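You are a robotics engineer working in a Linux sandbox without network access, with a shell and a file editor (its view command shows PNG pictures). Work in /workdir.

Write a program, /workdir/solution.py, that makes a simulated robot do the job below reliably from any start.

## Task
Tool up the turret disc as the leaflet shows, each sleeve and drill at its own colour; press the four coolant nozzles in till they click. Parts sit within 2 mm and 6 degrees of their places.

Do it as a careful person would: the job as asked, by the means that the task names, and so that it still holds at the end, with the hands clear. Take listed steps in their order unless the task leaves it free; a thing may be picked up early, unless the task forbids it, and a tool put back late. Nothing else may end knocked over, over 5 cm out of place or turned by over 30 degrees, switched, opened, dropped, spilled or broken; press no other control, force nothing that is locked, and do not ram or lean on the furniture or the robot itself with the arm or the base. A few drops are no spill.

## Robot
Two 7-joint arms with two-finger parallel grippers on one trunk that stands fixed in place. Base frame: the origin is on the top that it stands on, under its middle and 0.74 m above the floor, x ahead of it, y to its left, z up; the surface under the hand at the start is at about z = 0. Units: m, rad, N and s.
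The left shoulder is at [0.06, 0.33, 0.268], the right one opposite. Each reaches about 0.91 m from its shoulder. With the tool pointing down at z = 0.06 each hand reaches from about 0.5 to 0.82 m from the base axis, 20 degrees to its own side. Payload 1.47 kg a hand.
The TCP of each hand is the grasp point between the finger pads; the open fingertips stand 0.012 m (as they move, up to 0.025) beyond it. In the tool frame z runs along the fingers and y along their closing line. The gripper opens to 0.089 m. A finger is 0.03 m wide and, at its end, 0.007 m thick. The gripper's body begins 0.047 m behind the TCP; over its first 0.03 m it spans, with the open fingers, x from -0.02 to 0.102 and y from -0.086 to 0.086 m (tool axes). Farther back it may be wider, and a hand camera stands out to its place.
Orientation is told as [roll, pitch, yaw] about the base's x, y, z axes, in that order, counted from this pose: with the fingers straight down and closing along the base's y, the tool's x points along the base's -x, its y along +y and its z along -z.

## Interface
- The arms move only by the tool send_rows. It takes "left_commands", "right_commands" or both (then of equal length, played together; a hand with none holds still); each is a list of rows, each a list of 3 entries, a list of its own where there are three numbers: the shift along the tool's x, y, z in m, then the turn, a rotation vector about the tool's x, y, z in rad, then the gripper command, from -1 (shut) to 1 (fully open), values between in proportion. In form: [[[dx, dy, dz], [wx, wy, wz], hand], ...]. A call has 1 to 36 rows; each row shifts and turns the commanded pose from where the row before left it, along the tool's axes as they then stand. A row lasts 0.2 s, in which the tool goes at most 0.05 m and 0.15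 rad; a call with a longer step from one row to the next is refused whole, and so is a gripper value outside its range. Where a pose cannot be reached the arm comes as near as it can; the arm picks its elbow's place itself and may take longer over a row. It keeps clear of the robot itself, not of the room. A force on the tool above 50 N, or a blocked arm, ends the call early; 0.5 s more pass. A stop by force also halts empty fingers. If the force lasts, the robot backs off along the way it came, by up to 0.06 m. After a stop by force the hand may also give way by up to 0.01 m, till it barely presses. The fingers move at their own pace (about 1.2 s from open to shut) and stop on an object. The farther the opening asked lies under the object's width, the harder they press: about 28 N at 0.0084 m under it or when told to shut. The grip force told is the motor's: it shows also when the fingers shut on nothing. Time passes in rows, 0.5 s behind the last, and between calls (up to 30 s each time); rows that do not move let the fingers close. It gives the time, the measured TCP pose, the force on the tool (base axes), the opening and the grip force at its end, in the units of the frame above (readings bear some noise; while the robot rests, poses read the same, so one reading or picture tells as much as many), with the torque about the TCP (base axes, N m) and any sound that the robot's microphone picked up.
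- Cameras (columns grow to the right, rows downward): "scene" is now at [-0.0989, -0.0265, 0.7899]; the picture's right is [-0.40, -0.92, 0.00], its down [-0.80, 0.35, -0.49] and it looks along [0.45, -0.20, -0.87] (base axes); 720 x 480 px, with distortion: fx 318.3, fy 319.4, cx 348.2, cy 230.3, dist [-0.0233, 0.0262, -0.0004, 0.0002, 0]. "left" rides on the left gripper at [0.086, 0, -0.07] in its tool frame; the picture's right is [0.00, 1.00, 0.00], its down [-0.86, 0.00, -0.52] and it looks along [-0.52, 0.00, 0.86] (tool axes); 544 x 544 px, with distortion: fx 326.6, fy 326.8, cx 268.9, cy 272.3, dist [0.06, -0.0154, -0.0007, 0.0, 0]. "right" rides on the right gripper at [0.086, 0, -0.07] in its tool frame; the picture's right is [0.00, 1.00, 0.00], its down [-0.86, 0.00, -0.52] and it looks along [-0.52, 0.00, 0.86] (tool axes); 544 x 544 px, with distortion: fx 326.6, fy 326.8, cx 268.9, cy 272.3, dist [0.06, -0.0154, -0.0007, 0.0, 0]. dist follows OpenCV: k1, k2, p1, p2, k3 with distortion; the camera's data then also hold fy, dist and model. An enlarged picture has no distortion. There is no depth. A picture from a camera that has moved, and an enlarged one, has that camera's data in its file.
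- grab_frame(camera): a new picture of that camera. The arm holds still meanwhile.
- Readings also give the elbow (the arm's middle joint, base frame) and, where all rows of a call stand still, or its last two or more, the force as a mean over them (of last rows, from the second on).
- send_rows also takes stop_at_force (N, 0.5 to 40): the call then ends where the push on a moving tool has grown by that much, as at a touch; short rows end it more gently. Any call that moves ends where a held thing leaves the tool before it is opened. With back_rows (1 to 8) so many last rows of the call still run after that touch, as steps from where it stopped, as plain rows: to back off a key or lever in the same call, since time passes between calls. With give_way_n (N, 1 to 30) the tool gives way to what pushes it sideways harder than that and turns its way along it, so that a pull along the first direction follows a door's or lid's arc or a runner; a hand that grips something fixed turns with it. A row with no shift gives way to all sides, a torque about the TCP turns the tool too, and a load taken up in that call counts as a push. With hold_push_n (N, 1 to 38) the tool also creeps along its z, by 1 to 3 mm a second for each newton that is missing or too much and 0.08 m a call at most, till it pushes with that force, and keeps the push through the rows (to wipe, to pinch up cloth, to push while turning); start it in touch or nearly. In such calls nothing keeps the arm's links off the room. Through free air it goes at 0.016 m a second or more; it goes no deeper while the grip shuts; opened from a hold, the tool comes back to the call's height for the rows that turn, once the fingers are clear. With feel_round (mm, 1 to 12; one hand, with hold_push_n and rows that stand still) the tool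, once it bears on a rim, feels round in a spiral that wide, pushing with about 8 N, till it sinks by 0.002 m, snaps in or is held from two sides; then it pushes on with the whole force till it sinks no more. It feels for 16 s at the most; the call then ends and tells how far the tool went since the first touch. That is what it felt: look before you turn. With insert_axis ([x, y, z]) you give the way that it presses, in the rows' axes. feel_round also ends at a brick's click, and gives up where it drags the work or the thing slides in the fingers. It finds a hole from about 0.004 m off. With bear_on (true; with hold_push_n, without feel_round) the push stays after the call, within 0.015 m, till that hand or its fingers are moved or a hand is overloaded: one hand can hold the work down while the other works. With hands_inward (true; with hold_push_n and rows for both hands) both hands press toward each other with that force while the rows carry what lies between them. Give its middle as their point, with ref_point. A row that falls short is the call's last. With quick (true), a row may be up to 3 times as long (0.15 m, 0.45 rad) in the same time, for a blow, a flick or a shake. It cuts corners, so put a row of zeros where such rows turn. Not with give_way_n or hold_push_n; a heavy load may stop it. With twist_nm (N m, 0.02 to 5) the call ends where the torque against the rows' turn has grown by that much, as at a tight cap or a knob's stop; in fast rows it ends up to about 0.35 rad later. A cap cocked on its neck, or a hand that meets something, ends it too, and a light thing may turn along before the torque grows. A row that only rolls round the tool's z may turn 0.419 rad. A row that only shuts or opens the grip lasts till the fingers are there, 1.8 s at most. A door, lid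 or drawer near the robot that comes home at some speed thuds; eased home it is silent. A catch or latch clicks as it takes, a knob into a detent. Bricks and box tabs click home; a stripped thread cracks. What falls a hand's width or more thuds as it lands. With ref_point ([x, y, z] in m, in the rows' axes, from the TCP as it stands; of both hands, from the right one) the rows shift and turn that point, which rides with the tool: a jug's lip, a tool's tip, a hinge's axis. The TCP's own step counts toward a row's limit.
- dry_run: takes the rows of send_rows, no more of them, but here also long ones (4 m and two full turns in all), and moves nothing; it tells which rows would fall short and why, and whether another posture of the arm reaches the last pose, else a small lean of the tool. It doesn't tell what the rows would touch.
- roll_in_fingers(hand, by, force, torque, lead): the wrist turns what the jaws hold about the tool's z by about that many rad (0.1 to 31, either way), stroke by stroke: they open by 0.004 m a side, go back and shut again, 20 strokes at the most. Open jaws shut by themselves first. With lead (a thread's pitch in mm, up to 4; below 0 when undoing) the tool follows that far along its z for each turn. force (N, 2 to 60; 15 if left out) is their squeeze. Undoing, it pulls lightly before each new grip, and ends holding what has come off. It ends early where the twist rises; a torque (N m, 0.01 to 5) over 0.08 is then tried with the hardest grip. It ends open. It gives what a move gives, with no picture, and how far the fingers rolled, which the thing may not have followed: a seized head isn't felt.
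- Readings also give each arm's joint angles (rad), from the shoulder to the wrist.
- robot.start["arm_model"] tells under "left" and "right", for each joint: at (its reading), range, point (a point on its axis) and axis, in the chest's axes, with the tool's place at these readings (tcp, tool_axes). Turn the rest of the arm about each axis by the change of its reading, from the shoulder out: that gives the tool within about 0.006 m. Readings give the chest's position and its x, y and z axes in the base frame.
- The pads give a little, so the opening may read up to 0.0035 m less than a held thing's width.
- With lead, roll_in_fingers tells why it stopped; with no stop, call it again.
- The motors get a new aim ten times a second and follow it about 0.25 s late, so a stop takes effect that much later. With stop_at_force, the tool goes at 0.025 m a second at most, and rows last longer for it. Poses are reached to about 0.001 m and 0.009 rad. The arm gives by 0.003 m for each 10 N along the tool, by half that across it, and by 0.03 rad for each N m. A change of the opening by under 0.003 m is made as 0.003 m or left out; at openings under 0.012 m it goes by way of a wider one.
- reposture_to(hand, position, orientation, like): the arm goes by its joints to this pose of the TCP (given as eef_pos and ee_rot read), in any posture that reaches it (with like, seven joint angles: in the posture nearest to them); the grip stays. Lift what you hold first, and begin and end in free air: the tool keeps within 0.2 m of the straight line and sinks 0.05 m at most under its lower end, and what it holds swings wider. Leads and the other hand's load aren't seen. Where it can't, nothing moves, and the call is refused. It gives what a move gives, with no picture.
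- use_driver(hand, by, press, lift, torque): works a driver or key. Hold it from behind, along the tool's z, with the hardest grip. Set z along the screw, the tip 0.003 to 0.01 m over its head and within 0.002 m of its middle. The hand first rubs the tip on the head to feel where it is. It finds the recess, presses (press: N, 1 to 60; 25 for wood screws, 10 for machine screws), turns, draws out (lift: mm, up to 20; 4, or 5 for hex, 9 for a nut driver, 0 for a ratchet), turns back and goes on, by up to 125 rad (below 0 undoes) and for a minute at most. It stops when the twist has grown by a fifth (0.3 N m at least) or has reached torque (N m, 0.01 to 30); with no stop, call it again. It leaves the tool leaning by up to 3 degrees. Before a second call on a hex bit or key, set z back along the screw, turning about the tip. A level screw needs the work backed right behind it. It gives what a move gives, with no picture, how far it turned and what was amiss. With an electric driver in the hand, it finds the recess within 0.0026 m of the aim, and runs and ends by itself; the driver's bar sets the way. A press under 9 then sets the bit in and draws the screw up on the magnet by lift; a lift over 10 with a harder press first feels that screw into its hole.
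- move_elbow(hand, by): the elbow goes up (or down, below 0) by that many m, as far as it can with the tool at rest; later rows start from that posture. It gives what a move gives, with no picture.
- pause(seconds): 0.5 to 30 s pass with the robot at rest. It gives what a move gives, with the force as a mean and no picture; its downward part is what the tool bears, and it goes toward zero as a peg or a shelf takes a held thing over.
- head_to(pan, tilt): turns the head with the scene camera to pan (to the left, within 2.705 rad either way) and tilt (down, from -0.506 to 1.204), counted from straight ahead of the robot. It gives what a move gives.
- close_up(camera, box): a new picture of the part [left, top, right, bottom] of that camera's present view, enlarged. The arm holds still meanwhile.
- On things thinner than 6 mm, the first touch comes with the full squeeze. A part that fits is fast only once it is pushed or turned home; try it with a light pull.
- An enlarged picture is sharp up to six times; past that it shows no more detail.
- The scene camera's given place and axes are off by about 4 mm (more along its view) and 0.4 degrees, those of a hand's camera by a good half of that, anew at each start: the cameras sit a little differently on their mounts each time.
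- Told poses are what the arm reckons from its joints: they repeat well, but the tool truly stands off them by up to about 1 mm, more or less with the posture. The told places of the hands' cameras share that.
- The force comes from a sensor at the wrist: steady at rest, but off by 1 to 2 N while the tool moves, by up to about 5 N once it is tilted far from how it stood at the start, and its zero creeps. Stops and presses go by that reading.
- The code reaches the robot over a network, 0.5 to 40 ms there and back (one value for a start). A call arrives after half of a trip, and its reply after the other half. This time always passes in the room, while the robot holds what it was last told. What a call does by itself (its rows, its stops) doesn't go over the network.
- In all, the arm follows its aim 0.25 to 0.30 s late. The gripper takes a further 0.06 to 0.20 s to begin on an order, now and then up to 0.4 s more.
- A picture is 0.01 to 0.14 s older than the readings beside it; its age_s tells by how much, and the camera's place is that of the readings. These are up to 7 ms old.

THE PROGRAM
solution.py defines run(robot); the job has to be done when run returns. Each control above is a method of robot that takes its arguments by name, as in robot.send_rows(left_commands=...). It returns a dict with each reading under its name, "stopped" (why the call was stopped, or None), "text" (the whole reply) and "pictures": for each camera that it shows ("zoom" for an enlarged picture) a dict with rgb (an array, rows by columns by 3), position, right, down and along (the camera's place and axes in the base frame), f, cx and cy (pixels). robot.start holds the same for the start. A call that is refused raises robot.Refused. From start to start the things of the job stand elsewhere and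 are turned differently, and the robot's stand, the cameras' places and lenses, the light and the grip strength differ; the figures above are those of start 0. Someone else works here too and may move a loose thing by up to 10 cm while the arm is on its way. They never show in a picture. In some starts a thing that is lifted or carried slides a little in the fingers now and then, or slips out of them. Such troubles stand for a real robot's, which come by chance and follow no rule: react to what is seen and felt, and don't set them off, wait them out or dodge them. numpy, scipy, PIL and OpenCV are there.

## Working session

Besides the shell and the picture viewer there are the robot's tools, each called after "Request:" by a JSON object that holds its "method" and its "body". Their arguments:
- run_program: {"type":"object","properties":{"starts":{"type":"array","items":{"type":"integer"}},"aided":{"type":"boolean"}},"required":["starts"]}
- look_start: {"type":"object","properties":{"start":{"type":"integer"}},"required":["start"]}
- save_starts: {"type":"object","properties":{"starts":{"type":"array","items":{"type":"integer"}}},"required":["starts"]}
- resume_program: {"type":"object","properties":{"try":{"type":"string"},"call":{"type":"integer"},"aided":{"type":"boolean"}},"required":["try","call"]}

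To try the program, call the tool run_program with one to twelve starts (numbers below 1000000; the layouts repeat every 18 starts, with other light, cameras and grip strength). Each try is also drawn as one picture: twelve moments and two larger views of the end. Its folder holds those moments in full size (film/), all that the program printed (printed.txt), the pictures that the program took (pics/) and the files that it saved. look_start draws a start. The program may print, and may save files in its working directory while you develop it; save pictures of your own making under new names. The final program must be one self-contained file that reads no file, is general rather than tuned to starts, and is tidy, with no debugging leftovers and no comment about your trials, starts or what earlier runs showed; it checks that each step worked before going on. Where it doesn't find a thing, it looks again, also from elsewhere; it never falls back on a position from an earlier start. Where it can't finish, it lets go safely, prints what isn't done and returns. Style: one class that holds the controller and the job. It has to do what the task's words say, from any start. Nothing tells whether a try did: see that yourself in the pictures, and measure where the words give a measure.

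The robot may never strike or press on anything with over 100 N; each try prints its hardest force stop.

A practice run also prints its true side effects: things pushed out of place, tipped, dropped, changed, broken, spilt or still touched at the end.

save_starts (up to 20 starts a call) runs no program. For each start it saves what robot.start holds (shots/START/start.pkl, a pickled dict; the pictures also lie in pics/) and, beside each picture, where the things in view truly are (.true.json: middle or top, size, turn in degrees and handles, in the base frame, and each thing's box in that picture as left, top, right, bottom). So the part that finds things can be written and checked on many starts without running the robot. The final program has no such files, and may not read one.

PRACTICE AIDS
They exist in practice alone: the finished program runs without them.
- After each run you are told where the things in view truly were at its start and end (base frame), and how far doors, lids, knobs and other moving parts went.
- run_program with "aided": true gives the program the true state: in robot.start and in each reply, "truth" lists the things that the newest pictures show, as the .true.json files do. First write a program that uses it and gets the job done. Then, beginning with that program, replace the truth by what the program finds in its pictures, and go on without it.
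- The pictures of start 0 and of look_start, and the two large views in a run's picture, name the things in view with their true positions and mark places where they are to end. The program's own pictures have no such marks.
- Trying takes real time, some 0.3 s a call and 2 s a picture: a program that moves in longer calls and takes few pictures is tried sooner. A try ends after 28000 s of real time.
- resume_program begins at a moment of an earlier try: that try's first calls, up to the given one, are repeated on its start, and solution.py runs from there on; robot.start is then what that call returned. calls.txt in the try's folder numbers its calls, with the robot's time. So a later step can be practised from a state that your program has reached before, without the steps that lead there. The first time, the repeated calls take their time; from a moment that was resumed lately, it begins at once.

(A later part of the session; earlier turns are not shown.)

```bash
cd /workdir && wc -l runs/041_start55/log.txt; cut -c1-150 runs/041_start55/log.txt | grep -v -E "^(fit|held|look)" | head -60; sed -n 1,200p solution.py
```

```text
433 runs/041_start55/log.txt
[11s c6 v1] spot disc 0.41 [ 0.46  -0.163  0.628]
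[11s c6 v1] spot rack 0.54 [0.103 0.161 2.094]
[11s c6 v1] spot block 0.65 [ 0.099  0.166 -0.838]
[11s c6 v1] spot gold carrier 0.67 [0.231 0.023 2.094]
[11s c6 v1] spot orange carrier 0.53 [ 0.449 -0.24  -0.838]
[25s c10 v2] spot disc 0.37 [ 0.373 -0.321  1.99 ]
[25s c10 v2] spot rack 0.84 [ 0.679 -0.301 -0.628]
[25s c10 v2] spot block 0.55 [ 0.682 -0.316  2.723]
[25s c10 v2] spot gold carrier 0.35 [ 0.644 -0.424 -1.99 ]
[25s c10 v2] spot orange carrier 0.5 [ 0.447 -0.26  -0.733]
[30s c12 v3] spot disc 0.43 [ 0.482 -0.247  0.209]
[30s c12 v3] spot rack 0.88 [ 0.682 -0.303 -0.628]
[30s c12 v3] spot block 0.56 [ 0.686 -0.309 -0.419]
[30s c12 v3] spot gold carrier 0.42 [ 0.499 -0.165  0.524]
[30s c12 v3] spot orange carrier 0.6 [ 0.437 -0.236 -1.047]
[34s c14 v4] spot disc 0.64 [ 0.334 -0.124 -2.409]
[34s c14 v4] spot rack 0.51 [0.109 0.149 2.094]
[34s c14 v4] spot block 0.55 [0.109 0.154 2.304]
[34s c14 v4] spot gold carrier 0.61 [0.231 0.015 2.199]
[34s c14 v4] spot orange carrier 0.81 [ 0.449 -0.251 -0.838]
[38s c16 v5] spot disc 0.59 [ 0.337 -0.125 -2.409]
[38s c16 v5] spot rack 0.47 [0.111 0.145 2.094]
[38s c16 v5] spot block 0.53 [ 0.105  0.147 -0.838]
[38s c16 v5] spot gold carrier 0.58 [0.232 0.02  2.094]
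[38s c16 v5] spot orange carrier 0.82 [ 0.445 -0.25  -0.838]
[42s c18 v6] spot disc 0.54 [ 0.329 -0.129 -2.304]
[42s c18 v6] spot rack 0.33 [ 0.682 -0.315 -0.838]
[42s c18 v6] spot block 0.37 [ 0.683 -0.332 -0.628]
[42s c18 v6] spot gold carrier 0.46 [ 0.486 -0.214  2.304]
[42s c18 v6] spot orange carrier 0.71 [ 0.441 -0.254 -0.838]
[47s c20 v7] spot disc 0.44 [ 0.339 -0.13  -2.409]
[47s c20 v7] spot rack 0.88 [ 0.683 -0.297 -0.628]
[47s c20 v7] spot block 0.57 [ 0.688 -0.304 -0.419]
[47s c20 v7] spot gold carrier 0.42 [ 0.496 -0.163  0.733]
[47s c20 v7] spot orange carrier 0.63 [ 0.449 -0.254 -0.838]
[60s c24 v8] spot disc 0.57 [ 0.338 -0.118 -2.304]
[60s c24 v8] spot rack 0.57 [0.099 0.159 2.094]
[60s c24 v8] spot block 0.73 [0.093 0.164 2.304]
[60s c24 v8] spot gold carrier 0.7 [0.232 0.021 2.094]
[60s c24 v8] spot orange carrier 0.49 [ 0.441 -0.237 -0.942]
[65s c26 v9] spot disc 0.36 [ 0.691  1.026 -2.723]
[65s c26 v9] spot rack 0.35 [0.301 0.983 2.723]
[65s c26 v9] spot block 0.35 [ 0.242  1.02  -0.524]
[65s c26 v9] spot gold carrier 0.3 [0.178 0.269 0.419]
[65s c26 v9] spot orange carrier 0.3 [0.59  0.796 0.628]
[70s c28 v10] spot disc 0.39 [0.338 1.137 2.304]
[70s c28 v10] spot rack 0.41 [0.136 1.122 0.419]
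[70s c28 v10] spot block 0.48 [0.139 1.123 0.628]
[70s c28 v10] spot gold carrier 0.28 [0.505 0.976 0.733]
[70s c28 v10] spot orange carrier 0.34 [0.512 0.971 0.628]
[70s c28 v10] leaflet 0.6879523884467246 [ 0.526  0.097  0.     0.     0.    -0.743]
[70s c28 v10] free [[0.49, -0.42, 0.0], [0.37, -0.47, 0.0], [0.28, -0.55, 0.0], [0.48, -0.53, 0.0], [0.39, -0.61, 0.0], [0.49, 0.6, 0.0], [0.38, 0.67,
[84s c33 v11] fit disc 1899 0.87 [-5.42 -4.67 -0.29  1.81  3.03 52.66]
[89s c36 v12] fit disc 1655 0.89 [ 7.11  2.48  1.64  0.07 -3.83 -0.74]
[92s c39 v13] fit disc 1677 0.92 [ 7.09  2.59  0.87 -0.34 -3.84 -0.63]
[96s c42 v14] fit disc 1703 0.89 [ 1.48  2.98  0.78  3.97  0.29 -0.21]
[100s c45 v15] fit disc 1740 0.9 [ 1.88 -2.4   0.61 -0.08  2.9  -0.14]
[104s c48 v16] fit disc 1691 0.89 [ 7.16 -1.45  0.5  -2.57 -0.36 -0.74]
[107s c51 v17] fit disc 1621 0.88 [ 7.07 -1.8   0.32 -2.56 -0.8  -0.39]
[111s c54 v18] fit disc 1638 0.88 [ 1.78 -2.36  1.34 -0.53  3.19 -1.15]
"""Tools up the turret disc as the leaflet shows.

The hand cameras find the disc, the carriers and the racks by colour, and measure them by
fitting their edges.  Each part is then picked, measured in the fingers, set into its
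hole under a force guard, and looked at once more where it sits.
"""
import contextlib
import heapq
import itertools
from types import SimpleNamespace as Record

import cv2
import numpy as np
from numpy.linalg import inv as inverse
from scipy.optimize import least_squares, linear_sum_assignment
from scipy.spatial import ConvexHull
from scipy.spatial.transform import Rotation

PI = np.pi
HANDS = ("left", "right")
OPEN = 0.089
DOWN = np.diag([-1.0, 1.0, -1.0])
TURNS = np.arange(12) * PI / 6
MOVES_PER_PART = 16
GRAZE = 0.003  # room that may be wanting for a grasp under the force guard, where there is no better one
CLEAR, FAINT = 0.5, 0.35  # shares of a fixture's edges that agree with a picture

# The leaflet: stations count anticlockwise from the arrow.
HOLDER_STATIONS = {"stopper": 5, "gold holder": 7, "silver holder": 3, "black holder": 1}
COLOUR_STATIONS = {"red": 2, "yellow": 8, "blue": 4, "green": 6}

# The kit, in metres.
DISC_TOP, HUB_TOP, STATION_CIRCLE, NOZZLE_CIRCLE = 0.070, 0.078, 0.092, 0.053
CARRIER_TOP, RACK_TOP, BLOCK_TOP = 0.040, 0.028, 0.034
CARRIER_SLOTS = (-0.093, -0.031, 0.031, 0.093)
RACK_SLOTS = (-0.084, -0.028, 0.028, 0.084)
SLEEVE_ROW, NOZZLE_ROW = -0.024, 0.026
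BORE_FLOOR, BORE_TOP, FLANGE = 0.012, 0.036, 0.010
DRILL_FOOT, DRILL_BAND = 0.008, (0.038, 0.048)
DRILLS = {"green": (0.0071, 0.110), "red": (0.005, 0.082), "yellow": (0.008, 0.092), "blue": (0.006, 0.102)}
SLEEVES = ("blue", "green", "red", "yellow")
CARRIERS = {"gold carrier": ("boring holder", "gold holder", "boring holder", "silver holder"),
            "orange carrier": ("boring holder", "black holder", "boring holder", "stopper")}
RACKS = ("rack", "block", *CARRIERS)
BIT_ENDS = {"black holder": 0.052, "gold holder": 0.056, "silver holder": 0.060}
PAINT = {"table": (160, 160, 150), "steel": (150, 148, 145), "hub": (80, 82, 84), "hole": (35, 35, 33),
         "carrier": (52, 72, 102), "wood": (165, 122, 68), "paper": (175, 170, 160), "print": (95, 92, 86),
         "red": (180, 55, 50), "yellow": (205, 160, 40), "blue": (52, 85, 160), "green": (52, 130, 75),
         "boring holder": (95, 93, 92), "black holder": (55, 54, 54), "gold holder": (215, 175, 55),
         "silver holder": (195, 190, 185), "stopper": (210, 90, 38)}


class Trouble(Exception):
    """Something went amiss that another try may mend."""


class Lost(Exception):
    """The job cannot be finished."""


class HemmedIn(Lost):
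    """A part cannot be moved as things now stand round it."""


# ---------------------------------------------------------------- geometry

def frame(position=(0, 0, 0), axes=np.eye(3)):
    pose = np.eye(4)
    pose[:3, :3], pose[:3, 3] = axes, position
    return pose


def nudge(step):
    """The pose of a shift and a rotation vector."""
    return frame(step[:3], Rotation.from_rotvec(step[3:]).as_matrix())


def step_of(pose):
    return np.r_[pose[:3, 3], Rotation.from_matrix(pose[:3, :3]).as_rotvec()]


def upright(x=0.0, y=0.0, z=0.0, yaw=0.0):
    return nudge([x, y, z, 0, 0, yaw])


def raised(pose, height):
    return upright(z=height) @ pose


def backed(tool, length):
    return tool @ upright(z=-length)


def tool_axes(yaw, tilt, roll=0.0):
    return Rotation.from_euler("yxz", [tilt, roll, yaw]).as_matrix() @ DOWN


def moved(pose, points):
    return np.asarray(points) @ pose[:3, :3].T + pose[:3, 3]


def moved_edges(pose, edges):
    return np.c_[moved(pose, edges[:, :3]), edges[:, 3:] @ pose[:3, :3].T]


def yaw_of(pose):
    return np.arctan2(-pose[..., 0, 1], pose[..., 1, 1])


def wrapped(angle):
    return (angle + PI) % (2 * PI) - PI


def polygon(radius, count, centre=(0, 0)):
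    angles = (np.arange(count) + 0.5) * 2 * PI / count
    return np.c_[np.cos(angles), np.sin(angles)] * radius + centre


def rectangle(x0, x1, y0, y1):
    return np.array([(x0, y0), (x1, y0), (x1, y1), (x0, y1)])


def level(outline, z):
    return np.c_[outline, np.full(len(outline), z)]


def prism(outline, z0, z1):
    return np.vstack([level(outline, z0), level(outline, z1)])


def line_edge(a, b, pitch=0.0015):
    """Points along an edge, each with its direction."""
    a, b = np.array(a, float), np.array(b, float)
    length = np.linalg.norm(b - a)
    count = max(1, int(length / pitch))
    points = a + (b - a) * ((np.arange(count) + 0.5) / count)[:, None]
    return np.c_[points, np.tile((b - a) / length, (count, 1))]


def loop_edge(outline, z, pitch=0.0015):
    corners = level(outline, z)
    return np.vstack([line_edge(a, b, pitch) for a, b in zip(corners, np.roll(corners, -1, 0))])


def ring_edge(radius, z, centre=(0, 0), pitch=0.0015):
    unit = polygon(1.0, max(16, int(2 * PI * radius / pitch)))
    return np.c_[level(unit * radius + centre, z), level(unit[:, ::-1] * (-1, 1), 0)]


def ring_edges(*rings, pitch=0.0015):
    return [ring_edge(radius, z, pitch=pitch) for radius, z in rings]


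def hole_edge(radius, z, centre=(0, 0), chamfer=0.0012):
    return np.vstack([ring_edge(radius + chamfer, z, centre), ring_edge(radius, z - chamfer, centre)])


def make_shape(solids=(), edges=(), turned=(), **facts):
    """A body of convex solids and of turned sections (radius and height at either end)."""
    solids = list(solids) + [np.vstack([level(polygon(r0, 16), z0), level(polygon(r1, 16), z1)])
                             for r0, z0, r1, z1 in turned]
    planes = [np.unique(ConvexHull(solid).equations.round(6), axis=0) for solid in solids]
    edges = np.vstack(edges) if len(edges) else np.zeros((1, 6))
    return Record(solids=solids, corners=np.vstack(solids), planes=planes, turned=turned, edges=edges,
                  points=np.vstack([*solids, edges[::4, :3]]), middle=(edges.min(0) + edges.max(0))[:3] / 2, **facts)


def make_grip(width, centres, turns=TURNS, beyond=(0, 0, 1, -1), stage=0, spare=0.012, rolls=(0,)):
    """A way to grip a part: at points on its middle line, with the jaws at these turns about its axis.

    The pads have to keep beyond a plane, and can bring the part no nearer to the disc than that stage.
    The jaws close across the axis unless they are rolled from there.
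    """
    return Record(width=width, gap=width + spare, centres=centres, turns=turns, rolls=rolls,
                  beyond=np.array(beyond), stage=stage)


def make_part(name, shape, home, slot):
    """A part in a slot of its rack.

    on: the fixture that it is known to sit in; seat: its place on the disc; last: its pose when it was
    lost from sight.  What was tried with it: failed grasps, fixtures that refused it as it is held, the
    directions that it was laid down in, and by how much a grasp may graze things.
    """
    return Record(name=name, shape=shape, pose=home.pose @ slot, on=home, home=home, slot=slot, seat=None, last=None,
                  grip=None, failed=[], refused=[], laid=[], graze=0.0)


def stem_grip(width, stem):
    return make_grip(width, [(0, 0, -0.5 * stem), (0, 0, -0.75 * stem)], beyond=(0, 0, -1, 0.0015), stage=2)


def end_grip(stem, top):
    return make_grip(stem + top, [(0, 0, (top - stem) / 2)], (0,), stage=2, rolls=(PI / 2, -PI / 2))


def station_pose(number, circle=STATION_CIRCLE, z=DISC_TOP):
    return upright(yaw=(number - 1) * PI / 4) @ upright(circle, 0, z)
```

View /workdir/runs/041_start55/film.png

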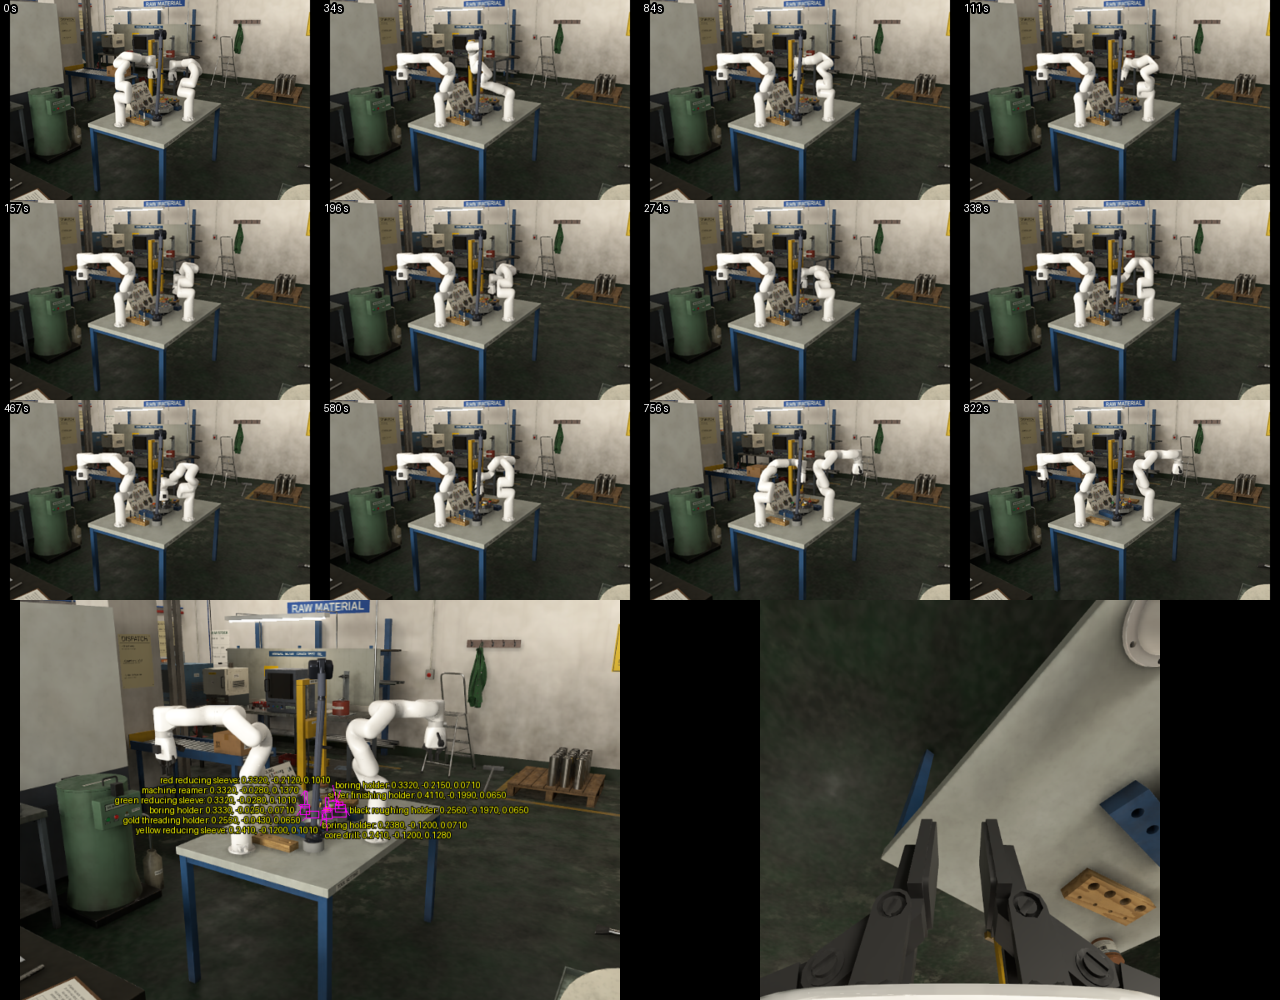

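Request:
{"method": "run_program", "body": {"starts": [66,67,68,69,70,71,72,73,74,75,76,77]}}

```text
start 66: the program ran to its end; ended at 733 s after 551 calls; force stops 0; side effects: none; picture: runs/042_start66/film.png
truly, at the start (base frame, m): black roughing holder middle [0.333, -0.425, 0.035], turned -107.0 degrees; silver finishing holder middle [0.238, -0.023, 0.035], turned 86.0 degrees; gold threading holder middle [0.362, -0.033, 0.035], turned 86.0 degrees; boring holder middle [0.299, -0.044, 0.041], turned 86.0 degrees; boring holder middle [0.423, -0.052, 0.041], turned 86.0 degrees; boring holder middle [0.278, -0.395, 0.041], turned -107.0 degrees; boring holder middle [0.396, -0.431, 0.041], turned -107.0 degrees; green reducing sleeve middle [0.261, -0.569, 0.023], turned -91.0 degrees; machine reamer middle [0.353, 0.136, 0.063], turned -102.0 degrees; red reducing sleeve middle [0.317, -0.57, 0.023], turned -91.0 degrees; spotting drill middle [0.408, 0.124, 0.049], turned -102.0 degrees; yellow reducing sleeve middle [0.373, -0.572, 0.023], turned -91.0 degrees; core drill middle [0.463, 0.112, 0.054], turned -102.0 degrees; blue reducing sleeve middle [0.205, -0.568, 0.023], turned -91.0 degrees; stub drill middle [0.517, 0.1, 0.059], turned -102.0 degrees; coolant nozzle middle [0.204, -0.618, 0.038], turned -91.0 degrees
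truly, at the end (base frame, m): black roughing holder middle [0.242, -0.22, 0.065], turned -180.0 degrees; silver finishing holder middle [0.35, -0.332, 0.065], turned -90.0 degrees; gold threading holder middle [0.35, -0.11, 0.065], turned 90.0 degrees; orange blanking stopper middle [0.442, -0.22, 0.066], turned -90.0 degrees; boring holder middle [0.283, -0.153, 0.071], turned 135.0 degrees; boring holder middle [0.283, -0.287, 0.071], turned -134.0 degrees; boring holder middle [0.417, -0.287, 0.071], turned -46.0 degrees; boring holder middle [0.417, -0.153, 0.071], turned 45.0 degrees; green reducing sleeve middle [0.415, -0.155, 0.101], turned -15.0 degrees; machine reamer middle [0.415, -0.155, 0.137], turned -139.0 degrees; spotting drill middle [0.285, -0.285, 0.123], turned -165.0 degrees; core drill middle [0.284, -0.155, 0.128], turned -105.0 degrees; blue reducing sleeve middle [0.415, -0.285, 0.101], turned -29.0 degrees; stub drill middle [0.415, -0.285, 0.133], turned -133.0 degrees; coolant nozzle middle [0.388, -0.258, 0.088], turned -58.0 degrees; coolant nozzle middle [0.387, -0.183, 0.088], turned -45.0 degrees
Trying again, as the gold holder is not where it was.

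start 67: the program ran to its end; ended at 678 s after 512 calls; force stops 0; side effects: none; picture: runs/042_start67/film.png
truly, at the start (base frame, m): black roughing holder middle [0.273, -0.43, 0.035], turned -78.0 degrees; gold threading holder middle [0.265, -0.02, 0.035], turned 112.0 degrees; orange blanking stopper middle [0.391, -0.389, 0.036], turned -78.0 degrees; boring holder middle [0.213, -0.056, 0.041], turned 112.0 degrees; boring holder middle [0.328, -0.011, 0.041], turned 112.0 degrees; boring holder middle [0.209, -0.431, 0.041], turned -78.0 degrees; boring holder middle [0.331, -0.405, 0.041], turned -78.0 degrees; green reducing sleeve middle [0.355, -0.568, 0.023], turned -96.0 degrees; machine reamer middle [0.328, 0.134, 0.063], turned -84.0 degrees; red reducing sleeve middle [0.411, -0.574, 0.023], turned -96.0 degrees; spotting drill middle [0.384, 0.14, 0.049], turned -84.0 degrees; yellow reducing sleeve middle [0.467, -0.58, 0.023], turned -96.0 degrees; core drill middle [0.44, 0.145, 0.054], turned -84.0 degrees; blue reducing sleeve middle [0.3, -0.562, 0.023], turned -96.0 degrees; stub drill middle [0.495, 0.15, 0.059], turned -84.0 degrees; coolant nozzle middle [0.294, -0.611, 0.038], turned -96.0 degrees
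truly, at the end (base frame, m): black roughing holder middle [0.242, -0.22, 0.065], turned 180.0 degrees; silver finishing holder middle [0.35, -0.332, 0.065], turned -90.0 degrees; gold threading holder middle [0.35, -0.11, 0.065], turned 90.0 degrees; orange blanking stopper middle [0.442, -0.22, 0.066], turned -123.0 degrees; boring holder middle [0.283, -0.153, 0.071], turned 135.0 degrees; boring holder middle [0.283, -0.287, 0.071], turned -134.0 degrees; boring holder middle [0.417, -0.287, 0.071], turned -45.0 degrees; boring holder middle [0.417, -0.153, 0.071], turned 45.0 degrees; green reducing sleeve middle [0.415, -0.155, 0.101], turned -45.0 degrees; machine reamer middle [0.415, -0.155, 0.137], turned -105.0 degrees; red reducing sleeve middle [0.286, -0.285, 0.101], turned -45.0 degrees; spotting drill middle [0.286, -0.285, 0.123], turned -135.0 degrees; yellow reducing sleeve middle [0.285, -0.155, 0.101], turned -10.0 degrees; core drill middle [0.285, -0.155, 0.128], turned -111.0 degrees; blue reducing sleeve middle [0.416, -0.285, 0.101], turned -45.0 degrees; stub drill middle [0.416, -0.285, 0.133], turned -135.0 degrees

start 68: the program ran to its end; ended at 713 s after 532 calls; force stops 0; side effects: none; picture: runs/042_start68/film.png
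truly, at the start (base frame, m): black roughing holder middle [0.343, -0.418, 0.035], turned -72.0 degrees; silver finishing holder middle [0.286, -0.042, 0.035], turned 104.0 degrees; gold threading holder middle [0.407, -0.013, 0.035], turned 104.0 degrees; orange blanking stopper middle [0.456, -0.364, 0.036], turned -72.0 degrees; boring holder middle [0.35, -0.043, 0.041], turned 104.0 degrees; boring holder middle [0.47, -0.012, 0.041], turned 104.0 degrees; boring holder middle [0.28, -0.425, 0.041], turned -72.0 degrees; boring holder middle [0.398, -0.386, 0.041], turned -72.0 degrees; green reducing sleeve middle [0.258, -0.532, 0.023], turned -95.0 degrees; machine reamer middle [0.318, 0.118, 0.063], turned -94.0 degrees; spotting drill middle [0.374, 0.114, 0.049], turned -94.0 degrees; yellow reducing sleeve middle [0.37, -0.542, 0.023], turned -95.0 degrees; core drill middle [0.43, 0.11, 0.054], turned -94.0 degrees; blue reducing sleeve middle [0.203, -0.527, 0.023], turned -95.0 degrees; stub drill middle [0.486, 0.106, 0.059], turned -94.0 degrees; coolant nozzle middle [0.198, -0.577, 0.038], turned -95.0 degrees
truly, at the end (base frame, m): black roughing holder middle [0.242, -0.22, 0.065], turned 180.0 degrees; silver finishing holder middle [0.35, -0.332, 0.065], turned -90.0 degrees; gold threading holder middle [0.35, -0.11, 0.065], turned 90.0 degrees; orange blanking stopper middle [0.442, -0.22, 0.066], turned -90.0 degrees; boring holder middle [0.283, -0.153, 0.071], turned 135.0 degrees; boring holder middle [0.283, -0.287, 0.071], turned -135.0 degrees; boring holder middle [0.417, -0.287, 0.071], turned -45.0 degrees; boring holder middle [0.417, -0.153, 0.071], turned 45.0 degrees; green reducing sleeve middle [0.416, -0.155,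 0.101], turned -15.0 degrees; machine reamer middle [0.416, -0.155, 0.137], turned -135.0 degrees; red reducing sleeve middle [0.286, -0.285, 0.101], turned -45.0 degrees; spotting drill middle [0.286, -0.285, 0.123], turned -135.0 degrees; yellow reducing sleeve middle [0.286, -0.155, 0.101], turned -11.0 degrees; core drill middle [0.286, -0.155, 0.128], turned -105.0 degrees; stub drill middle [0.416, -0.285, 0.133], turned -135.0 degrees; coolant nozzle middle [0.313, -0.257, 0.088], turned -13.0 degrees

start 69: the program ran to its end; ended at 673 s after 507 calls; force stops 0; side effects: none; picture: runs/042_start69/film.png
truly, at the start (base frame, m): black roughing holder middle [0.281, -0.434, 0.035], turned -111.0 degrees; silver finishing holder middle [0.275, -0.041, 0.035], turned 107.0 degrees; gold threading holder middle [0.393, -0.006, 0.035], turned 107.0 degrees; boring holder middle [0.339, -0.039, 0.041], turned 107.0 degrees; boring holder middle [0.457, -0.001, 0.041], turned 107.0 degrees; boring holder middle [0.228, -0.399, 0.041], turned -111.0 degrees; boring holder middle [0.344, -0.444, 0.041], turned -111.0 degrees; green reducing sleeve middle [0.29, -0.606, 0.023], turned -72.0 degrees; machine reamer middle [0.338, 0.209, 0.063], turned -118.0 degrees; red reducing sleeve middle [0.343, -0.589, 0.023], turned -72.0 degrees; spotting drill middle [0.387, 0.182, 0.049], turned -118.0 degrees; yellow reducing sleeve middle [0.396, -0.572, 0.023], turned -72.0 degrees; core drill middle [0.436, 0.155, 0.054], turned -118.0 degrees; blue reducing sleeve middle [0.237, -0.624, 0.023], turned -72.0 degrees; stub drill middle [0.485, 0.129, 0.059], turned -118.0 degrees; coolant nozzle middle [0.252, -0.671, 0.038], turned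 -72.0 degrees
truly, at the end (base frame, m): black roughing holder middle [0.242, -0.22, 0.065], turned -180.0 degrees; silver finishing holder middle [0.35, -0.332, 0.065], turned -90.0 degrees; gold threading holder middle [0.35, -0.11, 0.065], turned 90.0 degrees; orange blanking stopper middle [0.442, -0.22, 0.066], turned -90.0 degrees; boring holder middle [0.283, -0.153, 0.071], turned 135.0 degrees; boring holder middle [0.283, -0.287, 0.071], turned -135.0 degrees; boring holder middle [0.417, -0.287, 0.071], turned -45.0 degrees; boring holder middle [0.417, -0.153, 0.071], turned 45.0 degrees; green reducing sleeve middle [0.416, -0.155, 0.101], turned 15.0 degrees; machine reamer middle [0.416, -0.156, 0.137], turned -165.0 degrees; red reducing sleeve middle [0.285, -0.285, 0.101], turned -15.0 degrees; spotting drill middle [0.285, -0.285, 0.123], turned -164.0 degrees; core drill middle [0.286, -0.155, 0.128], turned -135.0 degrees; blue reducing sleeve middle [0.415, -0.286, 0.101], turned -15.0 degrees; stub drill middle [0.415, -0.286, 0.133], turned -166.0 degrees; coolant nozzle middle [0.388, -0.258, 0.088], turned -14.0 degrees

start 70: the program ran to its end; ended at 705 s after 534 calls; force stops 0; side effects: none; picture: runs/042_start70/film.png
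truly, at the start (base frame, m): black roughing holder middle [0.293, -0.457, 0.035], turned -89.0 degrees; silver finishing holder middle [0.246, 0.013, 0.035], turned 88.0 degrees; gold threading holder middle [0.37, 0.007, 0.035], turned 88.0 degrees; orange blanking stopper middle [0.417, -0.44, 0.036], turned -89.0 degrees; boring holder middle [0.308, -0.006, 0.041], turned 88.0 degrees; boring holder middle [0.432, -0.01, 0.041], turned 88.0 degrees; boring holder middle [0.231, -0.445, 0.041], turned -89.0 degrees; boring holder middle [0.355, -0.443, 0.041], turned -89.0 degrees; green reducing sleeve middle [0.251, -0.608, 0.023], turned -58.0 degrees; machine reamer middle [0.307, 0.135, 0.063], turned -96.0 degrees; red reducing sleeve middle [0.298, -0.579, 0.023], turned -58.0 degrees; spotting drill middle [0.363, 0.129, 0.049], turned -96.0 degrees; yellow reducing sleeve middle [0.346, -0.55, 0.023], turned -58.0 degrees; core drill middle [0.419, 0.124, 0.054], turned -96.0 degrees; blue reducing sleeve middle [0.203, -0.638, 0.023], turned -58.0 degrees; stub drill middle [0.474, 0.118, 0.059], turned -96.0 degrees
truly, at the end (base frame, m): black roughing holder middle [0.242, -0.22, 0.065], turned 180.0 degrees; silver finishing holder middle [0.35, -0.332, 0.065], turned -90.0 degrees; gold threading holder middle [0.35, -0.11, 0.065], turned 90.0 degrees; orange blanking stopper middle [0.442, -0.22, 0.067], turned -90.0 degrees; boring holder middle [0.283, -0.153, 0.071], turned 135.0 degrees; boring holder middle [0.283, -0.287, 0.071], turned -134.0 degrees; boring holder middle [0.417, -0.287, 0.071], turned -45.0 degrees; boring holder middle [0.417, -0.153, 0.071], turned 45.0 degrees; green reducing sleeve middle [0.415, -0.155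, 0.101], turned 15.0 degrees; machine reamer middle [0.415, -0.155, 0.137], turned -135.0 degrees; red reducing sleeve middle [0.285, -0.285, 0.101], turned -15.0 degrees; spotting drill middle [0.285, -0.285, 0.123], turned -135.0 degrees; yellow reducing sleeve middle [0.285, -0.155, 0.101], turned 15.0 degrees; core drill middle [0.285, -0.155, 0.128], turned -105.0 degrees; blue reducing sleeve middle [0.415, -0.285, 0.101], turned 15.0 degrees; stub drill middle [0.415, -0.285, 0.133], turned -135.0 degrees

start 71: the program ran to its end; ended at 944 s after 658 calls; force stops 0; side effects: none; picture: runs/042_start71/film.png
truly, at the start (base frame, m): black roughing holder middle [0.293, -0.43, 0.035], turned -98.0 degrees; silver finishing holder middle [0.296, -0.022, 0.035], turned 86.0 degrees; gold threading holder middle [0.419, -0.032, 0.035], turned 86.0 degrees; orange blanking stopper middle [0.418, -0.431, 0.036], turned -98.0 degrees; boring holder middle [0.356, -0.043, 0.041], turned 86.0 degrees; boring holder middle [0.48, -0.051, 0.041], turned 86.0 degrees; boring holder middle [0.233, -0.408, 0.041], turned -98.0 degrees; boring holder middle [0.356, -0.426, 0.041], turned -98.0 degrees; green reducing sleeve middle [0.474, -0.568, 0.023], turned -127.0 degrees; machine reamer middle [0.346, 0.112, 0.063], turned -73.0 degrees; red reducing sleeve middle [0.519, -0.602, 0.023], turned -127.0 degrees; spotting drill middle [0.399, 0.128, 0.049], turned -73.0 degrees; yellow reducing sleeve middle [0.564, -0.635, 0.023], turned -127.0 degrees; core drill middle [0.453, 0.145, 0.054], turned -73.0 degrees; blue reducing sleeve middle [0.429, -0.535, 0.023], turned -127.0 degrees; stub drill middle [0.506, 0.162, 0.059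], turned -73.0 degrees
truly, at the end (base frame, m): black roughing holder middle [0.242, -0.22, 0.065], turned 180.0 degrees; silver finishing holder middle [0.35, -0.332, 0.065], turned -90.0 degrees; gold threading holder middle [0.35, -0.11, 0.065], turned 90.0 degrees; orange blanking stopper middle [0.442, -0.22, 0.066], turned -90.0 degrees; boring holder middle [0.283, -0.153, 0.071], turned 135.0 degrees; boring holder middle [0.283, -0.287, 0.071], turned -135.0 degrees; boring holder middle [0.417, -0.287, 0.071], turned -45.0 degrees; boring holder middle [0.417, -0.153, 0.071], turned 45.0 degrees; green reducing sleeve middle [0.415, -0.155, 0.101], turned -75.0 degrees; machine reamer middle [0.415, -0.154, 0.137], turned -105.0 degrees; spotting drill middle [0.286, -0.285, 0.123], turned 44.0 degrees; core drill middle [0.285, -0.155, 0.128], turned -74.0 degrees; blue reducing sleeve middle [0.415, -0.285, 0.101], turned -110.0 degrees; stub drill middle [0.415, -0.285, 0.133], turned -107.0 degrees; coolant nozzle middle [0.387, -0.257, 0.088], turned -73.0 degrees; coolant nozzle middle [0.387, -0.183, 0.088], turned -75.0 degrees
Trying again, as the red drill slipped out of the fingers.

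start 72: the program ran to its end; ended at 765 s after 578 calls; force stops 0; side effects: none; picture: runs/042_start72/film.png
truly, at the start (base frame, m): black roughing holder middle [0.303, -0.418, 0.035], turned -84.0 degrees; silver finishing holder middle [0.172, -0.054, 0.035], turned 97.0 degrees; gold threading holder middle [0.295, -0.039, 0.035], turned 97.0 degrees; orange blanking stopper middle [0.425, -0.388, 0.036], turned -84.0 degrees; boring holder middle [0.236, -0.062, 0.041], turned 97.0 degrees; boring holder middle [0.359, -0.046, 0.041], turned 97.0 degrees; boring holder middle [0.24, -0.412, 0.041], turned -84.0 degrees; boring holder middle [0.363, -0.398, 0.041], turned -84.0 degrees; green reducing sleeve middle [0.204, -0.543, 0.023], turned -87.0 degrees; machine reamer middle [0.224, 0.071, 0.063], turned -73.0 degrees; red reducing sleeve middle [0.26, -0.54, 0.023], turned -87.0 degrees; spotting drill middle [0.277, 0.088, 0.049], turned -73.0 degrees; yellow reducing sleeve middle [0.316, -0.536, 0.023], turned -87.0 degrees; core drill middle [0.331, 0.104, 0.054], turned -73.0 degrees; blue reducing sleeve middle [0.148, -0.546, 0.023], turned -87.0 degrees; stub drill middle [0.384, 0.121, 0.059], turned -73.0 degrees
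truly, at the end (base frame, m): black roughing holder middle [0.242, -0.22, 0.065], turned 180.0 degrees; silver finishing holder middle [0.35, -0.332, 0.065], turned -90.0 degrees; gold threading holder middle [0.35, -0.11, 0.065], turned 90.0 degrees; orange blanking stopper middle [0.442, -0.22, 0.067], turned -90.0 degrees; boring holder middle [0.283, -0.153, 0.071], turned 135.0 degrees; boring holder middle [0.283, -0.287, 0.071], turned -134.0 degrees; boring holder middle [0.417, -0.287, 0.071], turned -45.0 degrees; boring holder middle [0.417, -0.153, 0.071], turned 45.0 degrees; green reducing sleeve middle [0.415, -0.155, 0.101], turned -15.0 degrees; machine reamer middle [0.415, -0.155, 0.137], turned -105.0 degrees; red reducing sleeve middle [0.285, -0.285, 0.101], turned -15.0 degrees; spotting drill middle [0.285, -0.285, 0.123], turned -135.0 degrees; yellow reducing sleeve middle [0.285, -0.155, 0.101], turned -15.0 degrees; core drill middle [0.286, -0.155, 0.128], turned -105.0 degrees; blue reducing sleeve middle [0.416, -0.285, 0.101], turned -20.0 degrees; stub drill middle [0.416, -0.285, 0.133], turned -105.0 degrees
Trying again, as the boring holder is not where it was.

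start 73: the program ran to its end; ended at 2763 s after 1279 calls; force stops 0; side effects: none; picture: runs/042_start73/film.png
truly, at the start (base frame, m): black roughing holder middle [0.435, -0.278, 0.035], turned -47.0 degrees; silver finishing holder middle [0.142, -0.012, 0.035], turned 122.0 degrees; orange blanking stopper middle [0.515, -0.182, 0.036], turned -47.0 degrees; boring holder middle [0.308, 0.073, 0.041], turned 122.0 degrees; boring holder middle [0.381, -0.311, 0.041], turned -47.0 degrees; boring holder middle [0.472, -0.227, 0.041], turned -47.0 degrees; green reducing sleeve middle [0.646, -0.304, 0.023], turned -36.0 degrees; red reducing sleeve middle [0.679, -0.259, 0.023], turned -36.0 degrees; yellow reducing sleeve middle [0.712, -0.214, 0.023], turned -36.0 degrees; blue reducing sleeve middle [0.613, -0.349, 0.023], turned -36.0 degrees; coolant nozzle middle [0.653, -0.379, 0.038], turned -36.0 degrees; coolant nozzle middle [0.686, -0.334, 0.038], turned -36.0 degrees; coolant nozzle middle [0.719, -0.289, 0.038], turned -36.0 degrees; coolant nozzle middle [0.753, -0.244, 0.038], turned -36.0 degrees; leaflet middle [0.522, 0.095, 0.133], turned -43.0 degrees; right holder carrier middle [0.447, -0.245, 0.02], turned -47.0 degrees
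truly, at the end (base frame, m): black roughing holder middle [0.256, -0.197, 0.065], turned -135.0 degrees; silver finishing holder middle [0.411, -0.199, 0.065], turned -45.0 degrees; gold threading holder middle [0.255, -0.043, 0.065], turned 135.0 degrees; orange blanking stopper middle [0.397, -0.055, 0.066], turned -46.0 degrees; boring holder middle [0.333, -0.215, 0.071], turned -90.0 degrees; boring holder middle [0.428, -0.12, 0.071], turned 0.0 degrees; boring holder middle [0.333, -0.025, 0.071], turned 90.0 degrees; green reducing sleeve middle [0.332, -0.028, 0.101], turned 0.0 degrees; machine reamer middle [0.332, -0.028, 0.137], turned 30.0 degrees; red reducing sleeve middle [0.333, -0.212, 0.101], turned -30.0 degrees; core drill middle [0.24, -0.12, 0.128], turned -30.0 degrees; blue reducing sleeve middle [0.425, -0.121, 0.101], turned 0.0 degrees; stub drill middle [0.425, -0.121, 0.133], turned -60.0 degrees; coolant nozzle middle [0.28, -0.12, 0.088], turned 2.0 degrees; coolant nozzle middle [0.385, -0.12, 0.088], turned 2.0 degrees; coolant nozzle middle [0.332, -0.067, 0.088], turned 0.0 degrees
Trying again, as the gold holder slipped out of the fingers.
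Trying again, as the gold holder is not where it was.
Trying again, as the gold holder slipped out of the fingers.
Trying again, as the boring holder slipped out of the fingers.
Trying again, as the yellow sleeve slipped out of the fingers.

start 74: the program ran to its end; ended at 726 s after 520 calls; force stops 0; side effects: none; picture: runs/042_start74/film.png
truly, at the start (base frame, m): black roughing holder middle [0.241, -0.395, 0.035], turned -115.0 degrees; silver finishing holder middle [0.162, 0.049, 0.035], turned 83.0 degrees; gold threading holder middle [0.285, 0.033, 0.035], turned 83.0 degrees; orange blanking stopper middle [0.359, -0.434, 0.036], turned -115.0 degrees; boring holder middle [0.222, 0.025, 0.041], turned 83.0 degrees; boring holder middle [0.345, 0.011, 0.041], turned 83.0 degrees; boring holder middle [0.19, -0.356, 0.041], turned -115.0 degrees; boring holder middle [0.302, -0.41, 0.041], turned -115.0 degrees; green reducing sleeve middle [0.377, -0.597, 0.023], turned -92.0 degrees; machine reamer middle [0.388, 0.139, 0.063], turned -90.0 degrees; red reducing sleeve middle [0.433, -0.599, 0.023], turned -92.0 degrees; spotting drill middle [0.444, 0.139, 0.049], turned -90.0 degrees; yellow reducing sleeve middle [0.489, -0.6, 0.023], turned -92.0 degrees; core drill middle [0.5, 0.139, 0.054], turned -90.0 degrees; blue reducing sleeve middle [0.321, -0.596, 0.023], turned -92.0 degrees; stub drill middle [0.556, 0.139, 0.059], turned -90.0 degrees
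truly, at the end (base frame, m): black roughing holder middle [0.242, -0.22, 0.065], turned -180.0 degrees; silver finishing holder middle [0.35, -0.332, 0.065], turned -90.0 degrees; gold threading holder middle [0.35, -0.11, 0.065], turned 90.0 degrees; orange blanking stopper middle [0.442, -0.22, 0.066], turned 90.0 degrees; boring holder middle [0.283, -0.153, 0.071], turned 135.0 degrees; boring holder middle [0.283, -0.287, 0.071], turned -134.0 degrees; boring holder middle [0.417, -0.287, 0.071], turned -45.0 degrees; boring holder middle [0.417, -0.153, 0.071], turned 45.0 degrees; green reducing sleeve middle [0.415, -0.155, 0.101], turned -15.0 degrees; machine reamer middle [0.415, -0.155, 0.137], turned -105.0 degrees; red reducing sleeve middle [0.285, -0.285, 0.101], turned -45.0 degrees; spotting drill middle [0.285, -0.285, 0.123], turned -133.0 degrees; yellow reducing sleeve middle [0.285, -0.155, 0.101], turned -15.0 degrees; core drill middle [0.285, -0.155, 0.128], turned -105.0 degrees; blue reducing sleeve middle [0.416, -0.286, 0.101], turned -45.0 degrees; stub drill middle [0.416, -0.286, 0.133], turned -135.0 degrees

start 75: the program ran to its end; ended at 743 s after 571 calls; force stops 0; side effects: none; picture: runs/042_start75/film.png
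truly, at the start (base frame, m): black roughing holder middle [0.224, -0.438, 0.035], turned -79.0 degrees; silver finishing holder middle [0.301, -0.036, 0.035], turned 88.0 degrees; gold threading holder middle [0.425, -0.042, 0.035], turned 88.0 degrees; orange blanking stopper middle [0.343, -0.399, 0.036], turned -79.0 degrees; boring holder middle [0.362, -0.055, 0.041], turned 88.0 degrees; boring holder middle [0.486, -0.059, 0.041], turned 88.0 degrees; boring holder middle [0.16, -0.437, 0.041], turned -79.0 degrees; boring holder middle [0.282, -0.413, 0.041], turned -79.0 degrees; green reducing sleeve middle [0.425, -0.568, 0.023], turned -107.0 degrees; machine reamer middle [0.37, 0.164, 0.063], turned -123.0 degrees; red reducing sleeve middle [0.479, -0.585, 0.023], turned -107.0 degrees; spotting drill middle [0.417, 0.134, 0.049], turned -123.0 degrees; yellow reducing sleeve middle [0.532, -0.601, 0.023], turned -107.0 degrees; core drill middle [0.464, 0.103, 0.054], turned -123.0 degrees; blue reducing sleeve middle [0.372, -0.551, 0.023], turned -107.0 degrees; stub drill middle [0.511, 0.072, 0.059], turned -123.0 degrees
truly, at the end (base frame, m): black roughing holder middle [0.242, -0.22, 0.065], turned 180.0 degrees; silver finishing holder middle [0.35, -0.332, 0.065], turned -90.0 degrees; gold threading holder middle [0.35, -0.11, 0.065], turned 90.0 degrees; orange blanking stopper middle [0.442, -0.22, 0.066], turned -90.0 degrees; boring holder middle [0.283, -0.153, 0.071], turned 135.0 degrees; boring holder middle [0.283, -0.287, 0.071], turned -134.0 degrees; boring holder middle [0.417, -0.287, 0.071], turned -45.0 degrees; boring holder middle [0.417, -0.153, 0.071], turned 45.0 degrees; green reducing sleeve middle [0.415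, -0.155, 0.101], turned -45.0 degrees; machine reamer middle [0.415, -0.155, 0.137], turned -165.0 degrees; red reducing sleeve middle [0.285, -0.285, 0.101], turned -78.0 degrees; spotting drill middle [0.285, -0.285, 0.123], turned -166.0 degrees; core drill middle [0.286, -0.155, 0.128], turned -135.0 degrees; blue reducing sleeve middle [0.415, -0.286, 0.101], turned -75.0 degrees; stub drill middle [0.415, -0.286, 0.133], turned -165.0 degrees; coolant nozzle middle [0.388, -0.258, 0.088], turned -45.0 degrees

start 76: the program ran to its end; ended at 690 s after 507 calls; force stops 0; side effects: none; picture: runs/042_start76/film.png
truly, at the start (base frame, m): black roughing holder middle [0.243, -0.447, 0.035], turned -71.0 degrees; gold threading holder middle [0.34, 0.014, 0.035], turned 98.0 degrees; orange blanking stopper middle [0.355, -0.392, 0.036], turned -71.0 degrees; boring holder middle [0.28, -0.009, 0.041], turned 98.0 degrees; boring holder middle [0.403, 0.008, 0.041], turned 98.0 degrees; boring holder middle [0.18, -0.455, 0.041], turned -71.0 degrees; boring holder middle [0.297, -0.415, 0.041], turned -71.0 degrees; green reducing sleeve middle [0.342, -0.585, 0.023], turned -81.0 degrees; machine reamer middle [0.401, 0.112, 0.063], turned -81.0 degrees; red reducing sleeve middle [0.397, -0.576, 0.023], turned -81.0 degrees; spotting drill middle [0.456, 0.12, 0.049], turned -81.0 degrees; yellow reducing sleeve middle [0.453, -0.568, 0.023], turned -81.0 degrees; core drill middle [0.512, 0.129, 0.054], turned -81.0 degrees; blue reducing sleeve middle [0.287, -0.593, 0.023], turned -81.0 degrees; stub drill middle [0.567, 0.138, 0.059], turned -81.0 degrees; coolant nozzle middle [0.294, -0.642, 0.038], turned -81.0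 degrees
truly, at the end (base frame, m): black roughing holder middle [0.242, -0.22, 0.065], turned -180.0 degrees; silver finishing holder middle [0.35, -0.332, 0.065], turned -90.0 degrees; gold threading holder middle [0.35, -0.11, 0.065], turned 90.0 degrees; orange blanking stopper middle [0.442, -0.22, 0.066], turned -90.0 degrees; boring holder middle [0.283, -0.153, 0.071], turned 135.0 degrees; boring holder middle [0.283, -0.287, 0.071], turned -134.0 degrees; boring holder middle [0.417, -0.287, 0.071], turned -45.0 degrees; boring holder middle [0.417, -0.153, 0.071], turned 45.0 degrees; green reducing sleeve middle [0.416, -0.155, 0.101], turned -15.0 degrees; machine reamer middle [0.416, -0.155, 0.137], turned -106.0 degrees; red reducing sleeve middle [0.285, -0.285, 0.101], turned -45.0 degrees; spotting drill middle [0.285, -0.285, 0.123], turned -105.0 degrees; yellow reducing sleeve middle [0.286, -0.155, 0.101], turned -15.0 degrees; core drill middle [0.286, -0.155, 0.128], turned -75.0 degrees; blue reducing sleeve middle [0.416, -0.285, 0.101], turned -15.0 degrees; stub drill middle [0.416, -0.285, 0.133], turned -105.0 degrees

start 77: the program ran to its end; ended at 674 s after 502 calls; force stops 0; side effects: none; picture: runs/042_start77/film.png
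truly, at the start (base frame, m): black roughing holder middle [0.263, -0.448, 0.035], turned -101.0 degrees; silver finishing holder middle [0.241, 0.001, 0.035], turned 77.0 degrees; gold threading holder middle [0.361, -0.029, 0.035], turned 77.0 degrees; orange blanking stopper middle [0.388, -0.456, 0.036], turned -101.0 degrees; boring holder middle [0.297, -0.029, 0.041], turned 77.0 degrees; boring holder middle [0.418, -0.058, 0.041], turned 77.0 degrees; boring holder middle [0.205, -0.424, 0.041], turned -101.0 degrees; boring holder middle [0.327, -0.447, 0.041], turned -101.0 degrees; green reducing sleeve middle [0.409, -0.582, 0.023], turned -102.0 degrees; red reducing sleeve middle [0.464, -0.595, 0.023], turned -102.0 degrees; yellow reducing sleeve middle [0.519, -0.607, 0.023], turned -102.0 degrees; core drill middle [0.274, 0.137, 0.054], turned -77.0 degrees; blue reducing sleeve middle [0.355, -0.57, 0.023], turned -102.0 degrees; stub drill middle [0.328, 0.15, 0.059], turned -77.0 degrees; coolant nozzle middle [0.344, -0.619, 0.038], turned -102.0 degrees; coolant nozzle middle [0.399, -0.631, 0.038], turned -102.0 degrees
truly, at the end (base frame, m): black roughing holder middle [0.242, -0.22, 0.065], turned 180.0 degrees; silver finishing holder middle [0.35, -0.332, 0.065], turned -90.0 degrees; gold threading holder middle [0.35, -0.11, 0.065], turned 90.0 degrees; orange blanking stopper middle [0.442, -0.22, 0.066], turned -90.0 degrees; boring holder middle [0.283, -0.153, 0.071], turned 135.0 degrees; boring holder middle [0.283, -0.287, 0.071], turned -135.0 degrees; boring holder middle [0.417, -0.287, 0.071], turned -44.0 degrees; boring holder middle [0.417, -0.153, 0.071], turned 45.0 degrees; green reducing sleeve middle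 [0.415, -0.155, 0.101], turned -45.0 degrees; machine reamer middle [0.415, -0.156, 0.137], turned -135.0 degrees; red reducing sleeve middle [0.285, -0.285, 0.101], turned -46.0 degrees; spotting drill middle [0.285, -0.285, 0.123], turned -136.0 degrees; yellow reducing sleeve middle [0.285, -0.155, 0.101], turned -46.0 degrees; core drill middle [0.286, -0.155, 0.128], turned -105.0 degrees; stub drill middle [0.416, -0.285, 0.133], turned -135.0 degrees; coolant nozzle middle [0.312, -0.258, 0.088], turned -45.0 degrees
```

```bash
cd /workdir; ls runs/042_start73 runs/042_start73/pics | head -20; ls runs/042_start73/pics/*.png | wc -l; for s in 66 67 68 69 70 71 72 73 74 75 76 77; do echo -n "$s: snaps "; grep -c -i -E "snap|click" runs/042_start$s/replies.txt;  grep -i -o -E "thud[a-z]*" runs/042_start$s/replies.txt | wc -l; done; sed -n 1,5p runs/042_start73/calls.txt | cut -c1-200; cat mont.py
```

```text
runs/042_start73:
calls.txt
film
film.png
pics
printed.txt
solution.py

runs/042_start73/pics:
000_left.json
000_left.png
000_right.json
000_right.png
000_scene.json
000_scene.png
008_zoom.json
008_zoom.png
014_zoom.json
014_zoom.png
016_zoom.json
253
66: snaps 0
67: snaps 0
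68: snaps 0
69: snaps 0
70: snaps 0
71: snaps 0
72: snaps 0
73: snaps 0
74: snaps 0
75: snaps 0
76: snaps 0
77: snaps 0
1 1.2 s send_rows
2 5.3 s send_rows
3 6.9 s move_elbow
4 8.1 s send_rows
5 10.4 s send_rows
import cv2,numpy as np,sys
def mont(files,out,cols,rot=False,size=None):
    ims=[cv2.imread(f) if isinstance(f,str) else f for f in files]
    if rot: ims=[i[::-1,::-1] for i in ims]
    if size: ims=[cv2.resize(i,(size,int(size*i.shape[0]/i.shape[1])),interpolation=cv2.INTER_AREA) for i in ims]
    h=max(i.shape[0] for i in ims); w=max(i.shape[1] for i in ims)
    rows=(len(ims)+cols-1)//cols
    M=np.zeros((rows*h,cols*w,3),np.uint8)
    for k,i in enumerate(ims): M[k//cols*h:k//cols*h+i.shape[0],k%cols*w:k%cols*w+i.shape[1]]=i
    cv2.imwrite(out,M)
if __name__=='__main__':
    mont(sys.argv[3:],'v/a.png',int(sys.argv[1]),size=int(sys.argv[2]) or None)grep: runs/042_start66/replies.txt: No such file or directory
grep: runs/042_start66/replies.txt: No such file or directory
grep: runs/042_start67/replies.txt: No such file or directory
grep: runs/042_start67/replies.txt: No such file or directory
grep: runs/042_start68/replies.txt: No such file or directory
grep: runs/042_start68/replies.txt: No such file or directory
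grep: runs/042_start69/replies.txt: No such file or directory
grep: runs/042_start69/replies.txt: No such file or directory
grep: runs/042_start70/replies.txt: No such file or directory
grep: runs/042_start70/replies.txt: No such file or directory
grep: runs/042_start71/replies.txt: No such file or directory
grep: runs/042_start71/replies.txt: No such file or directory
grep: runs/042_start72/replies.txt: No such file or directory
grep: runs/042_start72/replies.txt: No such file or directory
grep: runs/042_start73/replies.txt: No such file or directory
grep: runs/042_start73/replies.txt: No such file or directory
grep: runs/042_start74/replies.txt: No such file or directory
grep: runs/042_start74/replies.txt: No such file or directory
grep: runs/042_start75/replies.txt: No such file or directory
grep: runs/042_start75/replies.txt: No such file or directory
grep: runs/042_start76/replies.txt: No such file or directory
grep: runs/042_start76/replies.txt: No such file or directory
grep: runs/042_start77/replies.txt: No such file or directory
grep: runs/042_start77/replies.txt: No such file or directory
```

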